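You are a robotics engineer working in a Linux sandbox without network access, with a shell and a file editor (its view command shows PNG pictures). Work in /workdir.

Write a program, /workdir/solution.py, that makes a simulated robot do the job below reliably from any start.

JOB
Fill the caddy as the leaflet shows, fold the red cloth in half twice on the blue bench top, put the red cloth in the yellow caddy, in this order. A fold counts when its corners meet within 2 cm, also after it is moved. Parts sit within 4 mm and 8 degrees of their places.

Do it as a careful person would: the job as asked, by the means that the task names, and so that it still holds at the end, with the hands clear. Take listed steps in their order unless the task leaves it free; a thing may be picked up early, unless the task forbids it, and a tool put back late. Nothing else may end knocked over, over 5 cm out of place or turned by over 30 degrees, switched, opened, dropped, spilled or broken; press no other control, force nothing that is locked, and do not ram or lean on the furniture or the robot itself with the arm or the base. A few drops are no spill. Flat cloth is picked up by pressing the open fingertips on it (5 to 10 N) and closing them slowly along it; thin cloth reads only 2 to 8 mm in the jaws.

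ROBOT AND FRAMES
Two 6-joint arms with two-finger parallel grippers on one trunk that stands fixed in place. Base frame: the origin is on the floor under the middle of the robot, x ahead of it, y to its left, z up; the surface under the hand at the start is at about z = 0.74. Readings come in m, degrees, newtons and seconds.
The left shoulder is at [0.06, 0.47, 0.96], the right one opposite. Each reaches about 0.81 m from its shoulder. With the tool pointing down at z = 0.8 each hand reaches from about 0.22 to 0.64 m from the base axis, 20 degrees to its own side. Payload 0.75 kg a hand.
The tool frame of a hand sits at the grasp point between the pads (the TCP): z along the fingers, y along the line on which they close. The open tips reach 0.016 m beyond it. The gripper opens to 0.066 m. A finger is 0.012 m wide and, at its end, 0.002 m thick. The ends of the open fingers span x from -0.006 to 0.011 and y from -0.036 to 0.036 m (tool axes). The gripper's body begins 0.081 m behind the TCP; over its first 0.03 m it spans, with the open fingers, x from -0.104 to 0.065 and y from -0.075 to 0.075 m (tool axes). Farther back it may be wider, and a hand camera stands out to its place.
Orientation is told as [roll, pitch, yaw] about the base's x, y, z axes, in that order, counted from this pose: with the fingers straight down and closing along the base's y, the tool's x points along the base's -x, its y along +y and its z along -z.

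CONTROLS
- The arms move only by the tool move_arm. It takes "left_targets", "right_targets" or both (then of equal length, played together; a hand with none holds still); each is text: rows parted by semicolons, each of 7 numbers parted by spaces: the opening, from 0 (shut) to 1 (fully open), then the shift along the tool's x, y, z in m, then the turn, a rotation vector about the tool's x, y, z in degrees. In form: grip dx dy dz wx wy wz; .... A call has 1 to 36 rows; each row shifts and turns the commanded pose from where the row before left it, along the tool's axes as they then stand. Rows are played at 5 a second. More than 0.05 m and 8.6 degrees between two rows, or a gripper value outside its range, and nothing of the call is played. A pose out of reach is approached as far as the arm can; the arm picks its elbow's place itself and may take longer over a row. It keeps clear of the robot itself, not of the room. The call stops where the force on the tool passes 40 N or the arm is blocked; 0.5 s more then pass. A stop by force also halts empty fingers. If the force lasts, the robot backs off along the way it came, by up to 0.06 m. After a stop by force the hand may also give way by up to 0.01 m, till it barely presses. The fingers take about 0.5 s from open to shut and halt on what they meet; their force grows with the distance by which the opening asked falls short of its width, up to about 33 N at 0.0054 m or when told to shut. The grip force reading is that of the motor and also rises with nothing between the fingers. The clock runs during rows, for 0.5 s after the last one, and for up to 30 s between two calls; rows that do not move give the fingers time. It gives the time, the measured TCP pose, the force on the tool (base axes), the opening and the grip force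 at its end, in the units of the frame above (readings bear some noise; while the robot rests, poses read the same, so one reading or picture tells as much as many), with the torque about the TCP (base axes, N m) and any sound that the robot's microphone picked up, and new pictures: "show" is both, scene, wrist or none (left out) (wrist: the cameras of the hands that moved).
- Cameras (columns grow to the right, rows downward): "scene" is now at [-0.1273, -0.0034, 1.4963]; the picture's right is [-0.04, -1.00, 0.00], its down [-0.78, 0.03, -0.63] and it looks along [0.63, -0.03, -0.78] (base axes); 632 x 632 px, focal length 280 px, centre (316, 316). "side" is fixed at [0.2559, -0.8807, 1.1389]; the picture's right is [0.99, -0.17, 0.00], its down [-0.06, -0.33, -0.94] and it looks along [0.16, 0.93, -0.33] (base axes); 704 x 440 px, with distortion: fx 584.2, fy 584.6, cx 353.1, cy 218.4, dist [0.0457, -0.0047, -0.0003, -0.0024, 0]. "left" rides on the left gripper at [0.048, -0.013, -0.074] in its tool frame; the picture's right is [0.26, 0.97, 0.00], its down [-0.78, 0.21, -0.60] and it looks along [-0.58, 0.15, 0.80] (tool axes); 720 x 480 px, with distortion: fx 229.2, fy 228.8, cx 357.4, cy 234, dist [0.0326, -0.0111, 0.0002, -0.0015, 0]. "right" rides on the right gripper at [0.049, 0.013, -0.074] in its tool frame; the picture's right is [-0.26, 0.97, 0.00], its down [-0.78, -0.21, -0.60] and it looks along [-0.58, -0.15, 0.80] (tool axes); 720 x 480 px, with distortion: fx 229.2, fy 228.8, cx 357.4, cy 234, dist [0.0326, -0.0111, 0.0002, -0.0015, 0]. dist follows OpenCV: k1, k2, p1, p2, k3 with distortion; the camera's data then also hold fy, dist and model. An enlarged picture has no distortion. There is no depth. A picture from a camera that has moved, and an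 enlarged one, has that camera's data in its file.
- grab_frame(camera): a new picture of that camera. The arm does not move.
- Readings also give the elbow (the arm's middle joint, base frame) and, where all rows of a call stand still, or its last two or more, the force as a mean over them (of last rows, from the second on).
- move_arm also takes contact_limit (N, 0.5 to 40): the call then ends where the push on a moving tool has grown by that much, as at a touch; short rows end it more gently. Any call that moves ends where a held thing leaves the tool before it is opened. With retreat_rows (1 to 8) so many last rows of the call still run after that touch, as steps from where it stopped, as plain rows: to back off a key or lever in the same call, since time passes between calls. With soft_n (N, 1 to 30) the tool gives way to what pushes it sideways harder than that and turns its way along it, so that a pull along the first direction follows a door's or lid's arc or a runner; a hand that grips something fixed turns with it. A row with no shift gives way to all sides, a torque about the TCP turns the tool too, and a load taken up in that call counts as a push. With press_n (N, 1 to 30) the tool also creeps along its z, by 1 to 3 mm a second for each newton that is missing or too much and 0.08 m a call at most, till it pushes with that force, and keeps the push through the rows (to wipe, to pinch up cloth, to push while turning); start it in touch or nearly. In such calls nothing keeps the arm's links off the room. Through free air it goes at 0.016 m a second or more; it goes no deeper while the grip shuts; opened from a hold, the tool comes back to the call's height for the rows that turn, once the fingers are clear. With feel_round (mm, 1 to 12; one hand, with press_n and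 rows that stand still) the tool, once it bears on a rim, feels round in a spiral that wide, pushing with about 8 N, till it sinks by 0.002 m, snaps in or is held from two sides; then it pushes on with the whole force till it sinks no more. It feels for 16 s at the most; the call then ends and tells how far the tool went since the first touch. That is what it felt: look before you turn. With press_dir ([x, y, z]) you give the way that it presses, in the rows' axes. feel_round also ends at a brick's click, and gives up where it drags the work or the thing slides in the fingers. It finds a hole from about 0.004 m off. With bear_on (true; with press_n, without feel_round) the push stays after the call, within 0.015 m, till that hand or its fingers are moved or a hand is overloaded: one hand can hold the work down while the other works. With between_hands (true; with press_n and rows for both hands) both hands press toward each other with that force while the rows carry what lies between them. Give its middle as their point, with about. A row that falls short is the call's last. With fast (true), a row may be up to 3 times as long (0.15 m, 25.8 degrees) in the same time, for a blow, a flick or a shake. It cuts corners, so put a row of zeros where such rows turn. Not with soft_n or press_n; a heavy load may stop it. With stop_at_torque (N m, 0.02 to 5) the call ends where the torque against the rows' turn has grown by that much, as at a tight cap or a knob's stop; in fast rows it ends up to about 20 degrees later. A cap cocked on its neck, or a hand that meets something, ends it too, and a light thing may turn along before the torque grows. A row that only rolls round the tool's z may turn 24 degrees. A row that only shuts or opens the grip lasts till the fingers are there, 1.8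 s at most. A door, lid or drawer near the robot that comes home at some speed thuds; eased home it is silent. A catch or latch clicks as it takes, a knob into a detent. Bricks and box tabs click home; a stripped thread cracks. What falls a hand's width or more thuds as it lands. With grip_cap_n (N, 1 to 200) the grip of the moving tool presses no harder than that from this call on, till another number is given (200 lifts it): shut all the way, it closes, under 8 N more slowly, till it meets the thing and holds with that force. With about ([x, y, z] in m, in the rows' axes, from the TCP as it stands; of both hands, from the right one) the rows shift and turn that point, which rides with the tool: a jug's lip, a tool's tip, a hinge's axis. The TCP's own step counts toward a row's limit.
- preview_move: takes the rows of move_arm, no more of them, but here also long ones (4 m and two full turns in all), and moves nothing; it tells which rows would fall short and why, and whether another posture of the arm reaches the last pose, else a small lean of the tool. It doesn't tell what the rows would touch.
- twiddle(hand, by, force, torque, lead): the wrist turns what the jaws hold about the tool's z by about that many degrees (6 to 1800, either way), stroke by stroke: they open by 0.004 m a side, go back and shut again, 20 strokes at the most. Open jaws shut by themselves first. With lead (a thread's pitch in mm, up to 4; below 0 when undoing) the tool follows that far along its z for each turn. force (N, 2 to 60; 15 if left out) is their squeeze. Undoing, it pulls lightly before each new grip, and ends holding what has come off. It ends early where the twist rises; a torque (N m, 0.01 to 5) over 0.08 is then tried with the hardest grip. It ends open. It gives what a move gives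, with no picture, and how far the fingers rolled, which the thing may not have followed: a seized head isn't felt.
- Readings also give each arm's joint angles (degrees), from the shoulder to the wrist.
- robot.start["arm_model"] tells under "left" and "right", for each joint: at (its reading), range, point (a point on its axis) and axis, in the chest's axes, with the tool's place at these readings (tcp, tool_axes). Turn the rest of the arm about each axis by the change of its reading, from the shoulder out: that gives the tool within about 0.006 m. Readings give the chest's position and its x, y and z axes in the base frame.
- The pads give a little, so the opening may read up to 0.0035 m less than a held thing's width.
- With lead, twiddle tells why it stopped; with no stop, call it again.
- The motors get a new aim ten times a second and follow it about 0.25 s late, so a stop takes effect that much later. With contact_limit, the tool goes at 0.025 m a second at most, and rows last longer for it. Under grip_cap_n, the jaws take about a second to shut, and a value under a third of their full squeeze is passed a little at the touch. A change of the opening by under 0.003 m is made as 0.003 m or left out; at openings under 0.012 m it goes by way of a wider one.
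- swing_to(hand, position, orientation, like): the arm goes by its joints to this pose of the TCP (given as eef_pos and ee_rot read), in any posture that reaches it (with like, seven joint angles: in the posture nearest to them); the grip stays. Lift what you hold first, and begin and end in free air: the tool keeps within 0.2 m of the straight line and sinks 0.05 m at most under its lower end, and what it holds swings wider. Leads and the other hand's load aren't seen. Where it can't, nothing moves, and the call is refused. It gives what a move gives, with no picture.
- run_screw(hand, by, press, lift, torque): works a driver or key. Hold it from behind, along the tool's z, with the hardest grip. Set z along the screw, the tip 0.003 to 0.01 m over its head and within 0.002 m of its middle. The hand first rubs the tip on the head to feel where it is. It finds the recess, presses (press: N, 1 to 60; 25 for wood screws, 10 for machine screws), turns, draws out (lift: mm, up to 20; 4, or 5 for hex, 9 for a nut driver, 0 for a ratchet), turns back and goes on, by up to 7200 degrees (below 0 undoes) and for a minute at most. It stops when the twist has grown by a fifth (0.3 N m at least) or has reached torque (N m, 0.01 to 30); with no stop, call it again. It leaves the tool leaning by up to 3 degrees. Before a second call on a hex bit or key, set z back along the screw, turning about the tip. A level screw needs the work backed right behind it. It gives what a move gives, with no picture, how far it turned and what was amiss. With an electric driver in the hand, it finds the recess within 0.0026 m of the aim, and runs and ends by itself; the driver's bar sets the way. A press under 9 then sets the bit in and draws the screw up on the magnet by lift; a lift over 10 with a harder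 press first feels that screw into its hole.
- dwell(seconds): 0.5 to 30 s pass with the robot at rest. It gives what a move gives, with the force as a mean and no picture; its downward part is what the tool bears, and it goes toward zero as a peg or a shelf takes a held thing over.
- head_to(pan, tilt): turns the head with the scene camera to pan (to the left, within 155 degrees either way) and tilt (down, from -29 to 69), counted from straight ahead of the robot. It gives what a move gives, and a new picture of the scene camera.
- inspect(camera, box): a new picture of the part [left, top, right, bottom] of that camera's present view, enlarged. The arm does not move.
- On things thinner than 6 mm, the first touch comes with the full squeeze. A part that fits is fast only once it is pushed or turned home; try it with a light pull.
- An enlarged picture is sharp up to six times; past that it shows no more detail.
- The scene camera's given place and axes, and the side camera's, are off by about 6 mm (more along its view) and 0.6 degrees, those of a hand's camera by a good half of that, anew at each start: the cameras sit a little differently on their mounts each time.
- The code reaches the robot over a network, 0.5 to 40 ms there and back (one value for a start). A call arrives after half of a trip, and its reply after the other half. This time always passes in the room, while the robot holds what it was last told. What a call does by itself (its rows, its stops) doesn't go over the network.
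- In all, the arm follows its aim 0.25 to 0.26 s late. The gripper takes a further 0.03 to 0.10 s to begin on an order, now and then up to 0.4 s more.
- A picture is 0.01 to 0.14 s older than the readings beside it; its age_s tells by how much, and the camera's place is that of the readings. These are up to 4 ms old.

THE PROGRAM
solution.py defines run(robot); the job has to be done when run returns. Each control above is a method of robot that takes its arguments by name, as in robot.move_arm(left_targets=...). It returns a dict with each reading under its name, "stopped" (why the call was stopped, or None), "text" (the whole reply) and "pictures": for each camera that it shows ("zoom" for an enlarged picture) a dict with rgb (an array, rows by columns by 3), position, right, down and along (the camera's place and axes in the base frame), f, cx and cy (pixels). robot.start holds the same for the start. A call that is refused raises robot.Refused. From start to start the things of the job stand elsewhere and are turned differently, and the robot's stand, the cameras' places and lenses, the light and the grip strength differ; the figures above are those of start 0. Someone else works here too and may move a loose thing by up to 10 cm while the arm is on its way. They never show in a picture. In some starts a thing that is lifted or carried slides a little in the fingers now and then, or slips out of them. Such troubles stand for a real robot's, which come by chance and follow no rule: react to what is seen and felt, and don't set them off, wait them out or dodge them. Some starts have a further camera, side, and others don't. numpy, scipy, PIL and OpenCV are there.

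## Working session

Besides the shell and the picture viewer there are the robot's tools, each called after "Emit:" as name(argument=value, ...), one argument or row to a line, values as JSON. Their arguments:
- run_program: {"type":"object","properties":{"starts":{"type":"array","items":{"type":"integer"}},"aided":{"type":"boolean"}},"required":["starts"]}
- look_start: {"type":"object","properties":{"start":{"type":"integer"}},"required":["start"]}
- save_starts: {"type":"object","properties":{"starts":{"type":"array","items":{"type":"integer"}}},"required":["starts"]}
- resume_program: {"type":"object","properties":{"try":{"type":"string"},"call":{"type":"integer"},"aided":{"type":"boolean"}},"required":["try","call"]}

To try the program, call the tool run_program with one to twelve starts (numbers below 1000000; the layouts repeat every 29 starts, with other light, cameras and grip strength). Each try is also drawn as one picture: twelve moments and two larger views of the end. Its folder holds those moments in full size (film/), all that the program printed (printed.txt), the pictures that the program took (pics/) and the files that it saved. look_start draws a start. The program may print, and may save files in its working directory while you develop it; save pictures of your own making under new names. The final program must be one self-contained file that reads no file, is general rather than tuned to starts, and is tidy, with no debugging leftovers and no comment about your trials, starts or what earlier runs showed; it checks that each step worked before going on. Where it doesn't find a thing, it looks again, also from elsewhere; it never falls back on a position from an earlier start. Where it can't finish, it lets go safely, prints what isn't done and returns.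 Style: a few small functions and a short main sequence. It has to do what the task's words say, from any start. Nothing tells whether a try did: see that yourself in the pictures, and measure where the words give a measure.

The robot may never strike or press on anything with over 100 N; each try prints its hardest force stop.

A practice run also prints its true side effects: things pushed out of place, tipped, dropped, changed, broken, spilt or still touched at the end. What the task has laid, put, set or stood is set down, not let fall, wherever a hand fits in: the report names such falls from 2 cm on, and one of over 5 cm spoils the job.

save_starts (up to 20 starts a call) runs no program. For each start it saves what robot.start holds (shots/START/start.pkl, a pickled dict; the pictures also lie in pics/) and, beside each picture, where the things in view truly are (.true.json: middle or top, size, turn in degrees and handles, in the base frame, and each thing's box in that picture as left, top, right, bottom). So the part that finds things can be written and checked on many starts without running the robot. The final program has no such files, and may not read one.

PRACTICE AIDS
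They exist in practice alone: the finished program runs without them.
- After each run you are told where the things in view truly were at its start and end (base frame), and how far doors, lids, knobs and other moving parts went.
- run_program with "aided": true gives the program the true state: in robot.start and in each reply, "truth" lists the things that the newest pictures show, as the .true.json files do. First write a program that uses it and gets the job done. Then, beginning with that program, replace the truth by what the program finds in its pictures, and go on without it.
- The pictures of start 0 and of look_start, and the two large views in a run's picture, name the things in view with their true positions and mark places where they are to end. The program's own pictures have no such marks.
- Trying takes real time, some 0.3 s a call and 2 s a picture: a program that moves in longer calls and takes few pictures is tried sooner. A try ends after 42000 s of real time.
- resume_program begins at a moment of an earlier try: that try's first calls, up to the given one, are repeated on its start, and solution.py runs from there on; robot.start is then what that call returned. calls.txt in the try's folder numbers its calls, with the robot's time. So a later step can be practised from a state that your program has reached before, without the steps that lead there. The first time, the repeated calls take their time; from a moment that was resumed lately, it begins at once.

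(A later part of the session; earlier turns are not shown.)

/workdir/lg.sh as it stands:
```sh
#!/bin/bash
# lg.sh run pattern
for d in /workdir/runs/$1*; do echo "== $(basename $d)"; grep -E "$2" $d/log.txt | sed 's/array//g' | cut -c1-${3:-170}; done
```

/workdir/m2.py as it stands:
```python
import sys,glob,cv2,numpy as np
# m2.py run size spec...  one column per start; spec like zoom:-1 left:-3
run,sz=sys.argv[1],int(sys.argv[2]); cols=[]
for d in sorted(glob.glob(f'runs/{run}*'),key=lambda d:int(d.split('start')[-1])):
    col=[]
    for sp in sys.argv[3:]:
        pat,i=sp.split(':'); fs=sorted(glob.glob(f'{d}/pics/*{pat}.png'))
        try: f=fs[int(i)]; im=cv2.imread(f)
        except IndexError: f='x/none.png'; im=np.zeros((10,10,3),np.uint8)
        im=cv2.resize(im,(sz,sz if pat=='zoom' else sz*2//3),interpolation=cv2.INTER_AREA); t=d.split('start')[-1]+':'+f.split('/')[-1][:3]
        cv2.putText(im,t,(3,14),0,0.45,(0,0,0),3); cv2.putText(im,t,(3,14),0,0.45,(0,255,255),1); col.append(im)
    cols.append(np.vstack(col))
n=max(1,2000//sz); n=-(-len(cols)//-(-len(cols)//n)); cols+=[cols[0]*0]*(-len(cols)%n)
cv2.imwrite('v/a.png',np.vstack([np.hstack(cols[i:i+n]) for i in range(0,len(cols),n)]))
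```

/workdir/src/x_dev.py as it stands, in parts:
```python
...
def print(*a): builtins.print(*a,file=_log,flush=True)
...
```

Emit:
run_program(
  starts=[12,21,16,22,23,28],
  aided=true,
)

```text
start 12: the program ran to its end; ended at 134 s after 111 calls; force stops 0; side effects: none; picture: runs/029_start12/film.png
truly, at the start (base frame, m): red capped bottle middle [0.269, -0.446, 0.782], turned -63.0 degrees; green capped bottle middle [0.274, -0.356, 0.782], turned -107.0 degrees; blue capped bottle middle [0.263, -0.554, 0.782], turned -49.0 degrees; purple capped bottle middle [0.42, -0.227, 0.782], turned 9.0 degrees; small spirit bottle middle [0.35, -0.222, 0.785], turned 122.0 degrees; thermometer case middle [0.643, -0.229, 0.807], turned -94.0 degrees; black labelling marker middle [0.646, -0.181, 0.807], turned -94.0 degrees; red cloth middle [0.415, 0.072, 0.741], its own corners [[0.259, 0.269, 0.741], [0.263, -0.113, 0.742], [0.562, -0.119, 0.741], [0.558, 0.263, 0.741]], 100% lying open; blue bench top top [0.56, -0.095, 0.74], turned -90.0 degrees; yellow caddy top [0.467, -0.477, 0.745], turned 75.0 degrees; yellow caddy middle [0.474, -0.45, 0.757], turned 75.0 degrees; leaflet middle [0.682, 0.089, 0.873], turned -89.0 degrees; pen stand middle [0.645, -0.205, 0.755], turned -94.0 degrees
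truly, at the end (base frame, m): red capped bottle middle [0.269, -0.446, 0.782], turned -63.0 degrees; green capped bottle middle [0.274, -0.356, 0.782], turned -107.0 degrees; blue capped bottle middle [0.263, -0.554, 0.782], turned -49.0 degrees; purple capped bottle middle [0.42, -0.227, 0.782], turned 9.0 degrees; small spirit bottle middle [0.35, -0.222, 0.785], turned 122.0 degrees; thermometer case middle [0.643, -0.229, 0.807], turned -94.0 degrees; black labelling marker middle [0.646, -0.181, 0.807], turned -94.0 degrees; red cloth middle [0.376, 0.064, 0.748], its own corners [[0.441, 0.159, 0.741], [0.334, 0.037, 0.767], [0.467, 0.139, 0.76], [0.446, 0.149, 0.742]], 27% lying open; blue bench top top [0.56, -0.095, 0.74], turned -90.0 degrees; yellow caddy top [0.467, -0.477, 0.745], turned 75.0 degrees; yellow caddy middle [0.474, -0.45, 0.757], turned 75.0 degrees

start 21: the program ran to its end; ended at 114 s after 84 calls; force stops 1, the hardest at 50 N; side effects: tap cloth is still touched; picture: runs/029_start21/film.png
truly, at the start (base frame, m): red capped bottle middle [0.276, -0.443, 0.782], turned 178.0 degrees; green capped bottle middle [0.284, -0.244, 0.782], turned 101.0 degrees; blue capped bottle middle [0.326, -0.587, 0.782], turned 141.0 degrees; purple capped bottle middle [0.334, -0.172, 0.782], turned 89.0 degrees; small spirit bottle middle [0.439, -0.173, 0.785], turned -179.0 degrees; thermometer case middle [0.614, -0.236, 0.807], turned -87.0 degrees; black labelling marker middle [0.612, -0.188, 0.807], turned -87.0 degrees; red cloth middle [0.377, 0.079, 0.741], its own corners [[0.209, 0.266, 0.741], [0.237, -0.115, 0.742], [0.536, -0.102, 0.741], [0.508, 0.278, 0.741]], 100% lying open; blue bench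 top top [0.56, -0.045, 0.74], turned -90.0 degrees; yellow caddy top [0.447, -0.434, 0.745], turned 91.0 degrees; yellow caddy middle [0.447, -0.406, 0.757], turned 91.0 degrees; pen stand middle [0.613, -0.212, 0.755], turned -87.0 degrees
truly, at the end (base frame, m): red capped bottle middle [0.276, -0.443, 0.782], turned 178.0 degrees; green capped bottle middle [0.284, -0.244, 0.782], turned 101.0 degrees; blue capped bottle middle [0.326, -0.587, 0.782], turned 141.0 degrees; purple capped bottle middle [0.334, -0.172, 0.782], turned 89.0 degrees; small spirit bottle middle [0.439, -0.173, 0.785], turned -179.0 degrees; thermometer case middle [0.614, -0.236, 0.807], turned -87.0 degrees; black labelling marker middle [0.612, -0.188, 0.807], turned -87.0 degrees; red cloth middle [0.379, 0.196, 0.75], its own corners [[0.438, 0.385, 0.741], [0.441, 0.071, 0.782], [0.434, 0.08, 0.786], [0.446, 0.375, 0.742]], 44% lying open; blue bench top top [0.56, -0.045, 0.74], turned -90.0 degrees; yellow caddy top [0.447, -0.434, 0.745], turned 91.0 degrees; leaflet middle [0.719, 0.143, 0.873], turned -103.0 degrees; pen stand middle [0.613, -0.212, 0.755], turned -87.0 degrees; yellow caddy middle [0.447, -0.406, 0.757], turned 91.0 degrees

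start 16: the program ran to its end; ended at 105 s after 82 calls; force stops 1, the hardest at 40 N; side effects: tap cloth is still touched; picture: runs/029_start16/film.png
truly, at the start (base frame, m): red capped bottle middle [0.245, -0.377, 0.782], turned -179.0 degrees; green capped bottle middle [0.29, -0.186, 0.782], turned -55.0 degrees; blue capped bottle middle [0.268, -0.467, 0.782], turned 67.0 degrees; purple capped bottle middle [0.285, -0.256, 0.782], turned -70.0 degrees; small spirit bottle middle [0.296, -0.33, 0.785], turned 51.0 degrees; thermometer case middle [0.594, -0.124, 0.807], turned -88.0 degrees; black labelling marker middle [0.593, -0.076, 0.807], turned -88.0 degrees; red cloth middle [0.383, 0.118, 0.741], its own corners [[0.239, 0.324, 0.741], [0.221, -0.058, 0.742], [0.518, -0.081, 0.741], [0.537, 0.3, 0.741]], 100% lying open; blue bench top top [0.56, 0.005, 0.74], turned -90.0 degrees; yellow caddy top [0.521, -0.32, 0.745], turned -121.0 degrees; yellow caddy middle [0.507, -0.344, 0.757], turned -121.0 degrees; pen stand middle [0.593, -0.1, 0.755], turned -88.0 degrees; leaflet middle [0.765, 0.106, 0.873], turned -94.0 degrees
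truly, at the end (base frame, m): red capped bottle middle [0.245, -0.377, 0.782], turned -179.0 degrees; green capped bottle middle [0.29, -0.186, 0.782], turned -55.0 degrees; blue capped bottle middle [0.268, -0.467, 0.782], turned 67.0 degrees; purple capped bottle middle [0.285, -0.256, 0.782], turned -70.0 degrees; small spirit bottle middle [0.296, -0.33, 0.785], turned 51.0 degrees; thermometer case middle [0.594, -0.124, 0.807], turned -88.0 degrees; black labelling marker middle [0.593, -0.076, 0.807], turned -88.0 degrees; red cloth middle [0.388, 0.156, 0.754], its own corners [[0.445, 0.344, 0.741], [0.444, 0.033, 0.796], [0.445, 0.04, 0.8], [0.452, 0.338, 0.741]], 43% lying open; blue bench top top [0.56, 0.005, 0.74], turned -90.0 degrees; yellow caddy top [0.521, -0.32, 0.745], turned -121.0 degrees; pen stand middle [0.593, -0.1, 0.755], turned -88.0 degrees; leaflet middle [0.765, 0.106, 0.873], turned -94.0 degrees; yellow caddy middle [0.507, -0.344, 0.757], turned -121.0 degrees

start 22: the program ran to its end; ended at 58 s after 46 calls; force stops 0; side effects: tap cloth is still touched; picture: runs/029_start22/film.png
truly, at the start (base frame, m): red capped bottle middle [0.297, -0.306, 0.782], turned -107.0 degrees; green capped bottle middle [0.274, -0.135, 0.782], turned -90.0 degrees; blue capped bottle middle [0.319, -0.209, 0.782], turned -173.0 degrees; purple capped bottle middle [0.34, -0.522, 0.782], turned 178.0 degrees; small spirit bottle middle [0.29, -0.4, 0.785], turned 161.0 degrees; thermometer case middle [0.663, -0.127, 0.807], turned -81.0 degrees; black labelling marker middle [0.655, -0.08, 0.807], turned -81.0 degrees; red cloth middle [0.388, 0.114, 0.741], its own corners [[0.209, 0.29, 0.741], [0.261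, -0.089, 0.742], [0.558, -0.057, 0.741], [0.506, 0.321, 0.741]], 100% lying open; blue bench top top [0.56, 0.005, 0.74], turned -90.0 degrees; yellow caddy top [0.554, -0.321, 0.745], turned 172.0 degrees; yellow caddy middle [0.526, -0.317, 0.757], turned 172.0 degrees; pen stand middle [0.659, -0.104, 0.755], turned -81.0 degrees; leaflet middle [0.727, 0.201, 0.873], turned -99.0 degrees
truly, at the end (base frame, m): red capped bottle middle [0.297, -0.306, 0.782], turned -107.0 degrees; green capped bottle middle [0.274, -0.135, 0.782], turned -90.0 degrees; blue capped bottle middle [0.319, -0.209, 0.782], turned -173.0 degrees; purple capped bottle middle [0.34, -0.522, 0.782], turned 178.0 degrees; small spirit bottle middle [0.29, -0.4, 0.785], turned 161.0 degrees; thermometer case middle [0.663, -0.127, 0.807], turned -81.0 degrees; black labelling marker middle [0.655, -0.08, 0.807], turned -81.0 degrees; red cloth middle [0.381, 0.133, 0.745], its own corners [[0.258, 0.325, 0.741], [0.252, -0.053, 0.742], [0.525, -0.042, 0.741], [0.46, 0.332, 0.741]], 87% lying open; blue bench top top [0.56, 0.005, 0.74], turned -90.0 degrees; yellow caddy top [0.554, -0.321, 0.745], turned 172.0 degrees; pen stand middle [0.659, -0.104, 0.755], turned -81.0 degrees; yellow caddy middle [0.526, -0.317, 0.757], turned 172.0 degrees; leaflet middle [0.727, 0.201, 0.873], turned -99.0 degrees

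start 23: the program ran to its end; ended at 109 s after 86 calls; force stops 1, the hardest at 47 N; side effects: tap cloth is still touched; picture: runs/029_start23/film.png
truly, at the start (base frame, m): red capped bottle middle [0.268, -0.536, 0.782], turned 158.0 degrees; green capped bottle middle [0.476, -0.12, 0.782], turned 154.0 degrees; blue capped bottle middle [0.276, -0.342, 0.782], turned -62.0 degrees; purple capped bottle middle [0.237, -0.421, 0.782], turned -87.0 degrees; small spirit bottle middle [0.385, -0.136, 0.785], turned 146.0 degrees; thermometer case middle [0.615, -0.082, 0.807], turned -71.0 degrees; black labelling marker middle [0.599, -0.037, 0.807], turned -71.0 degrees; red cloth middle [0.385, 0.134, 0.741], its own corners [[0.227, 0.329, 0.741], [0.236, -0.053, 0.742], [0.534, -0.055, 0.741], [0.526, 0.327, 0.741]], 100% lying open; blue bench top top [0.56, 0.005, 0.74], turned -90.0 degrees; yellow caddy top [0.453, -0.36, 0.745], turned 12.0 degrees; pen stand middle [0.607, -0.06, 0.755], turned -71.0 degrees; yellow caddy middle [0.48, -0.354, 0.757], turned 12.0 degrees; leaflet middle [0.773, 0.085, 0.873], turned -90.0 degrees
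truly, at the end (base frame, m): red capped bottle middle [0.268, -0.536, 0.782], turned 158.0 degrees; green capped bottle middle [0.476, -0.12, 0.782], turned 154.0 degrees; blue capped bottle middle [0.276, -0.342, 0.782], turned -62.0 degrees; purple capped bottle middle [0.237, -0.421, 0.782], turned -87.0 degrees; small spirit bottle middle [0.385, -0.136, 0.785], turned 146.0 degrees; thermometer case middle [0.615, -0.082, 0.807], turned -71.0 degrees; black labelling marker middle [0.599, -0.037, 0.807], turned -71.0 degrees; red cloth middle [0.388, 0.142, 0.751], its own corners [[0.454, 0.329, 0.741], [0.443, 0.025, 0.782], [0.442, 0.034, 0.79], [0.46, 0.317, 0.742]], 46% lying open; blue bench top top [0.56, 0.005, 0.74], turned -90.0 degrees; yellow caddy top [0.453, -0.36, 0.745], turned 12.0 degrees; pen stand middle [0.607, -0.06, 0.755], turned -71.0 degrees; leaflet middle [0.773, 0.085, 0.873], turned -90.0 degrees; yellow caddy middle [0.48, -0.354, 0.757], turned 12.0 degrees

start 28: the program ran to its end; ended at 60 s after 46 calls; force stops 0; side effects: tap cloth is still touched; picture: runs/029_start28/film.png
truly, at the start (base frame, m): red capped bottle middle [0.336, -0.406, 0.782], turned -97.0 degrees; green capped bottle middle [0.446, -0.541, 0.782], turned -136.0 degrees; blue capped bottle middle [0.352, -0.308, 0.782], turned -153.0 degrees; purple capped bottle middle [0.453, -0.121, 0.782], turned -34.0 degrees; small spirit bottle middle [0.337, -0.247, 0.785], turned 89.0 degrees; thermometer case middle [0.589, -0.17, 0.807], turned -99.0 degrees; black labelling marker middle [0.596, -0.122, 0.807], turned -99.0 degrees; red cloth middle [0.419, 0.154, 0.741], its own corners [[0.247, 0.337, 0.741],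 [0.284, -0.044, 0.742], [0.582, -0.024, 0.741], [0.545, 0.356, 0.741]], 100% lying open; blue bench top top [0.56, 0.005, 0.74], turned -90.0 degrees; yellow caddy top [0.593, -0.339, 0.745], turned -178.0 degrees; pen stand middle [0.593, -0.146, 0.755], turned -99.0 degrees; yellow caddy middle [0.565, -0.34, 0.757], turned -178.0 degrees; leaflet middle [0.758, 0.078, 0.873], turned -88.0 degrees
truly, at the end (base frame, m): red capped bottle middle [0.336, -0.406, 0.782], turned -97.0 degrees; green capped bottle middle [0.446, -0.541, 0.782], turned -136.0 degrees; blue capped bottle middle [0.352, -0.308, 0.782], turned -153.0 degrees; purple capped bottle middle [0.453, -0.121, 0.782], turned -34.0 degrees; small spirit bottle middle [0.337, -0.247, 0.785], turned 89.0 degrees; thermometer case middle [0.589, -0.17, 0.807], turned -99.0 degrees; black labelling marker middle [0.596, -0.122, 0.807], turned -99.0 degrees; red cloth middle [0.5, 0.179, 0.848], its own corners [[0.489, 0.377, 0.783], [0.487, -0.001, 0.785], [0.509, -0.018, 0.786], [0.504, 0.362, 0.771]], 12% lying open; blue bench top top [0.56, 0.005, 0.74], turned -90.0 degrees; yellow caddy top [0.593, -0.339, 0.745], turned -178.0 degrees; pen stand middle [0.593, -0.146, 0.755], turned -99.0 degrees; leaflet middle [0.758, 0.078, 0.873], turned -88.0 degrees; yellow caddy middle [0.565, -0.34, 0.757], turned -178.0 degrees; sample bottle middle [0.848, 0.48, 0.807], turned -80.0 degrees; sample bottle middle [0.86, 0.56, 0.807], turned -75.0 degrees
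```

```bash
cd /workdir; ./lg.sh 029 'limit|Trouble|Error|drift|corner-tip|1done|top|down r|rel' 170; python3 m2.py 029 300 zoom:-3 zoom:-2 zoom:-1
```

```text
== 029_start12
1done cloth [[454, 355, 1], [456, -26, 1], [458, -37, 2], [459, 346, 2]] 0.759 0.53
1 rel [[0, 0, 0], [2, -381, 0], [4, -392, 1], [5, -9, 1]] SPREAD 392 open 0.53
drift left [[0.4, 0.7, 2.1, 19.8], [0.4, -0.0, 3.1, 20.3], [-1.2, 1.2, 3.7, 20.5]] [ 0.27   1.554 -0.   ] 0.0118
gap 0.0115 corner-tip [[26.0, -57.0, -46.0], [22.0, -5.0, 3.0]]
drift right [[-5.7, 0.5, 2.7, 18.9], [-0.5, 3.5, 4.3, 14.9], [-2.4, 3.4, 4.5, 17.1]] [ 1.082  2.299 -0.   ] 0.0033
top cloth [[449, 158, 1], [351, -123, 114], [459, -57, 189], [455, 147, 2]] 0.95 0.33
down r t 120.0 [0.335 0.115 0.784] [-0.4  0.6  5.6  0.3 -0.3 -0.2] F [-7.1, -12.5, 3.0] gap 0.0033 5.1
2 rel [[0, 0, 0], [-107, -122, 26], [26, -20, 19], [5, -10, 1]] SPREAD 168 open 0.27
== 029_start16
1done cloth [[441, 350, 1], [448, -28, 1], [449, -29, 3], [445, 346, 2]] 0.763 0.49
1 rel [[0, 0, 0], [7, -378, 0], [8, -379, 2], [4, -4, 1]] SPREAD 379 open 0.49
STOP 87.5 stopped in row 3 (left hand): the held thing left the tool; the commanded pose is now the measured one
drift left [[-4.5, 2.0, 1.6, 19.2], [1.4, 0.1, 3.4, 16.1], [2.4, -1.1, 4.6, 16.4]] [0.133 1.604 0.   ] 0.0066
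gap 0.0056 corner-tip [[15.0, -20.0, -1.0], [16.0, -13.0, 4.0]]
STOP 104.7 stopped in row 2 (right hand): the force on the tool passed its limit at 40 N (the readings are from after the stop); the commanded pose is now the measured on
    raise Trouble(reply["stopped"])
<run_path>.Trouble: stopped in row 2 (right hand): the force on the tool passed its limit at 40 N (the readings are from after the stop); the commanded pose is now the me
== 029_start21
STOP 49.2 stopped in row 4 (left hand): the held thing left the tool; the commanded pose is now the measured one
1done cloth [[436, 384, 1], [448, 1, 1], [446, -8, 2], [444, 374, 2]] 0.759 0.52
1 rel [[0, 0, 0], [11, -383, 0], [9, -392, 1], [8, -10, 1]] SPREAD 392 open 0.52
drift left [[-0.6, -2.0, 2.9, 20.7], [0.6, -2.1, 3.8, 23.1], [-2.4, -1.4, 4.4, 23.1]] [-0.761  1.887  0.   ] 0.0112
gap 0.0032 corner-tip [[24.0, -4.0, 0.0], [16.0, 5.0, 5.0]]
STOP 114.4 stopped in row 3 (right hand): the force on the tool passed its limit at 50 N (the readings are from after the stop); the commanded pose is now the measured on
    raise Trouble(reply["stopped"])
<run_path>.Trouble: stopped in row 3 (right hand): the force on the tool passed its limit at 50 N (the readings are from after the stop); the commanded pose is now the me
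== 029_start22
STOP 57.7 stopped in row 3 (right hand): the held thing left the tool; the commanded pose is now the measured one
    raise Trouble(reply["stopped"])
<run_path>.Trouble: stopped in row 3 (right hand): the held thing left the tool; the commanded pose is now the measured one
== 029_start23
1done cloth [[462, 350, 1], [457, -31, 1], [459, -42, 2], [469, 339, 2]] 0.759 0.54
1 rel [[0, 0, 0], [-6, -381, 0], [-4, -392, 1], [7, -11, 1]] SPREAD 392 open 0.54
drift left [[0.8, 0.2, 1.9, 21.6], [0.3, -0.7, 2.8, 22.2], [-2.4, 0.5, 3.4, 22.1]] [0.037 1.706 0.   ] 0.0078
gap 0.0036 corner-tip [[21.0, -2.0, 0.0], [21.0, 7.0, 9.0]]
STOP 109.2 stopped in row 2 (right hand): the force on the tool passed its limit at 47 N (the readings are from after the stop); the commanded pose is now the measured on
    raise Trouble(reply["stopped"])
<run_path>.Trouble: stopped in row 2 (right hand): the force on the tool passed its limit at 47 N (the readings are from after the stop); the commanded pose is now the me
== 029_start28
    raise Trouble(f"the {self.side} hand can't reach {goal[:3, 3].round(2)}")
<run_path>.Trouble: the right hand can't reach [ 0.51 -0.01  0.89]
```

View /workdir/v/a.png

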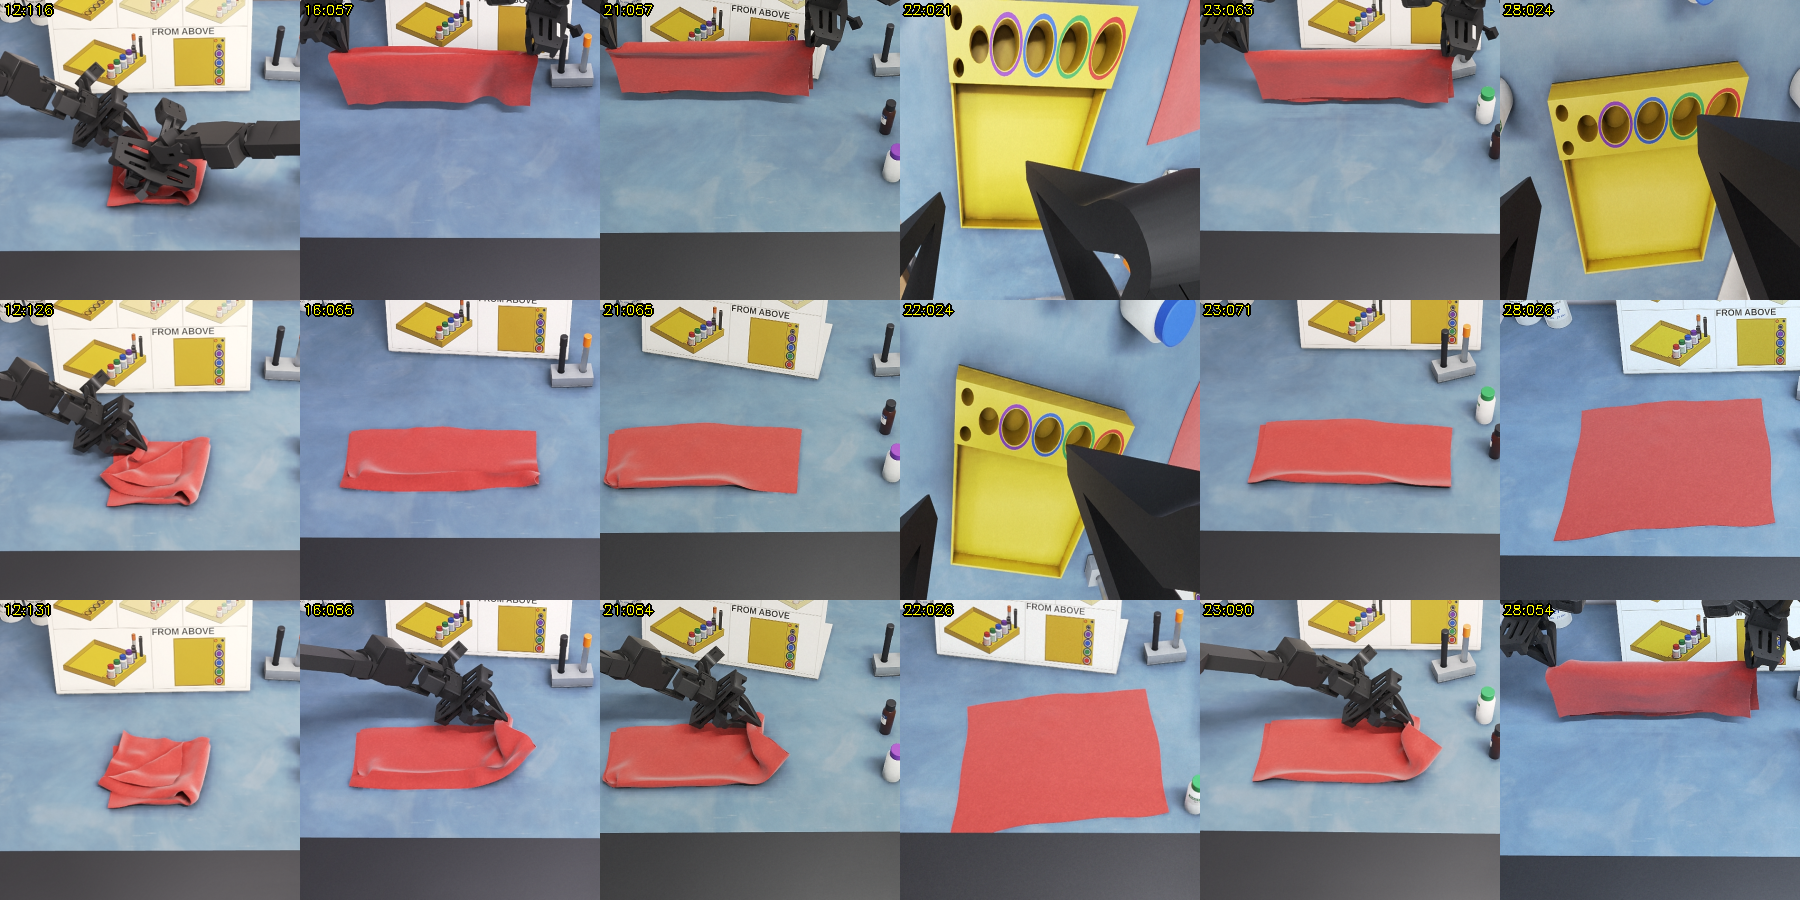

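```bash
cd /workdir; sed -n '62,78p' runs/029_start12/calls.txt | cut -c1-200; grep -n "shut\|press\|TEXT" runs/029_start22/log.txt | cut -c1-200; cat > solution.py <<'EOF'
def run(robot):
    def show(t,r): print(t,r['time_s'],r['left_finger_gap'],r['left_gripper_force'],r['left_force'],r.get('stopped'))
    show('start',robot.start)
    show('0',robot.move_arm(left_targets='0 0 0 0 0 0 0;0 0 0 0 0 0 0'))
    show('.02',robot.move_arm(left_targets='0.02 0 0 0 0 0 0'))
    show('0',robot.move_arm(left_targets='0 0 0 0 0 0 0'))
    show('.1',robot.move_arm(left_targets='0.1 0 0 0 0 0 0'))
    show('0',robot.move_arm(left_targets='0 0 0 0 0 0 0'))
    show('cap',robot.move_arm(left_targets='0 0 0 0 0 0 0',grip_cap_n=25))
    print(robot.move_arm(left_targets='0 0 0 0 0 0 0')['text'][:900])
EOF
```

```text
62 83.3 s swing_to
63 84.2 s move_arm
64 84.3 s grab_frame
65 85.2 s move_arm
66 86.5 s move_arm
67 87.9 s move_arm
68 89.3 s move_arm
69 89.3 s grab_frame
70 91.0 s move_arm
71 92.2 s move_arm
72 93.3 s move_arm
73 94.3 s move_arm
74 94.3 s grab_frame
75 95.1 s move_arm
76 97.5 s move_arm
77 97.5 s inspect
78 97.6 s grab_frame
12:press r t 38.7 [ 0.413 -0.059  0.757] [-3.3  1.4  0.3  0.  -0.4 -0. ] F [3.1, 2.6, 15.1] gap 0.0458 0.0
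13:press l t 47.3 [0.382 0.284 0.757] [ 0.8  1.1  0.2 -0.1 -0.4 -0. ] F [1.2, -2.7, 13.2] gap 0.046 0.1
14:shut l t 55.2 [0.382 0.284 0.757] [ 0.9  1.4  0.1 -0.  -0.5 -0.1] F [1.4, -3.0, 15.3] gap 0.0067 4.7
15:shut r t 55.2 [ 0.411 -0.058  0.758] [-5.5  2.4  0.5 -0.  -0.3  0.5] F [1.3, 3.3, 15.7] gap 0.0078 5.8
```

```bash
cd /workdir && ls && ls src && cat solution.py && tail -30 runs/029_start12/calls.txt | cut -c1-260
```

```text
__pycache__
lg.sh
lib.py
m2.py
m3.py
mk.sh
mont.py
pics
runs
shots
solution.py
src
start0
t1.py
t10.py
t11.py
t12.py
t13.py
t14.py
t15.py
t16.py
t17.py
t18.py
t2.py
t3.py
t4.py
t5.py
t6.py
t7.py
t8.py
t9.py
tr.py
v
a_base.py
b_item.py
b_view.py
c_arm.py
d_fill.py
e1.py
e10.py
e11.py
e12.py
e13.py
e14.py
e15.py
e16.py
e17.py
e18.py
e19.py
e2.py
e3.py
e4.py
e5.py
e6.py
e7.py
e8.py
e9.py
vis0.py
x_cloth.py
x_dev.py
xlib.py
y_cloth.py
def run(robot):
    def show(t,r): print(t,r['time_s'],r['left_finger_gap'],r['left_gripper_force'],r['left_force'],r.get('stopped'))
    show('start',robot.start)
    show('0',robot.move_arm(left_targets='0 0 0 0 0 0 0;0 0 0 0 0 0 0'))
    show('.02',robot.move_arm(left_targets='0.02 0 0 0 0 0 0'))
    show('0',robot.move_arm(left_targets='0 0 0 0 0 0 0'))
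    show('.1',robot.move_arm(left_targets='0.1 0 0 0 0 0 0'))
    show('0',robot.move_arm(left_targets='0 0 0 0 0 0 0'))
    show('cap',robot.move_arm(left_targets='0 0 0 0 0 0 0',grip_cap_n=25))
    print(robot.move_arm(left_targets='0 0 0 0 0 0 0')['text'][:900])
82 103.5 s move_arm
83 104.3 s move_arm
84 105.6 s move_arm
85 107.0 s move_arm
86 107.0 s grab_frame
87 108.2 s move_arm
88 109.4 s move_arm
89 110.5 s move_arm
90 111.5 s move_arm
91 111.5 s grab_frame
92 112.3 s move_arm
93 116.1 s move_arm
94 116.2 s inspect
95 116.2 s grab_frame
96 116.3 s grab_frame
97 120.0 s move_arm
98 120.0 s inspect
99 120.1 s grab_frame
100 120.2 s grab_frame
101 121.5 s move_arm
102 123.5 s move_arm
103 126.2 s swing_to
104 127.4 s move_arm
105 128.1 s move_arm
106 128.2 s grab_frame
107 128.2 s inspect
108 129.9 s move_arm
109 132.5 s move_arm
110 134.4 s swing_to
111 134.5 s inspect
```

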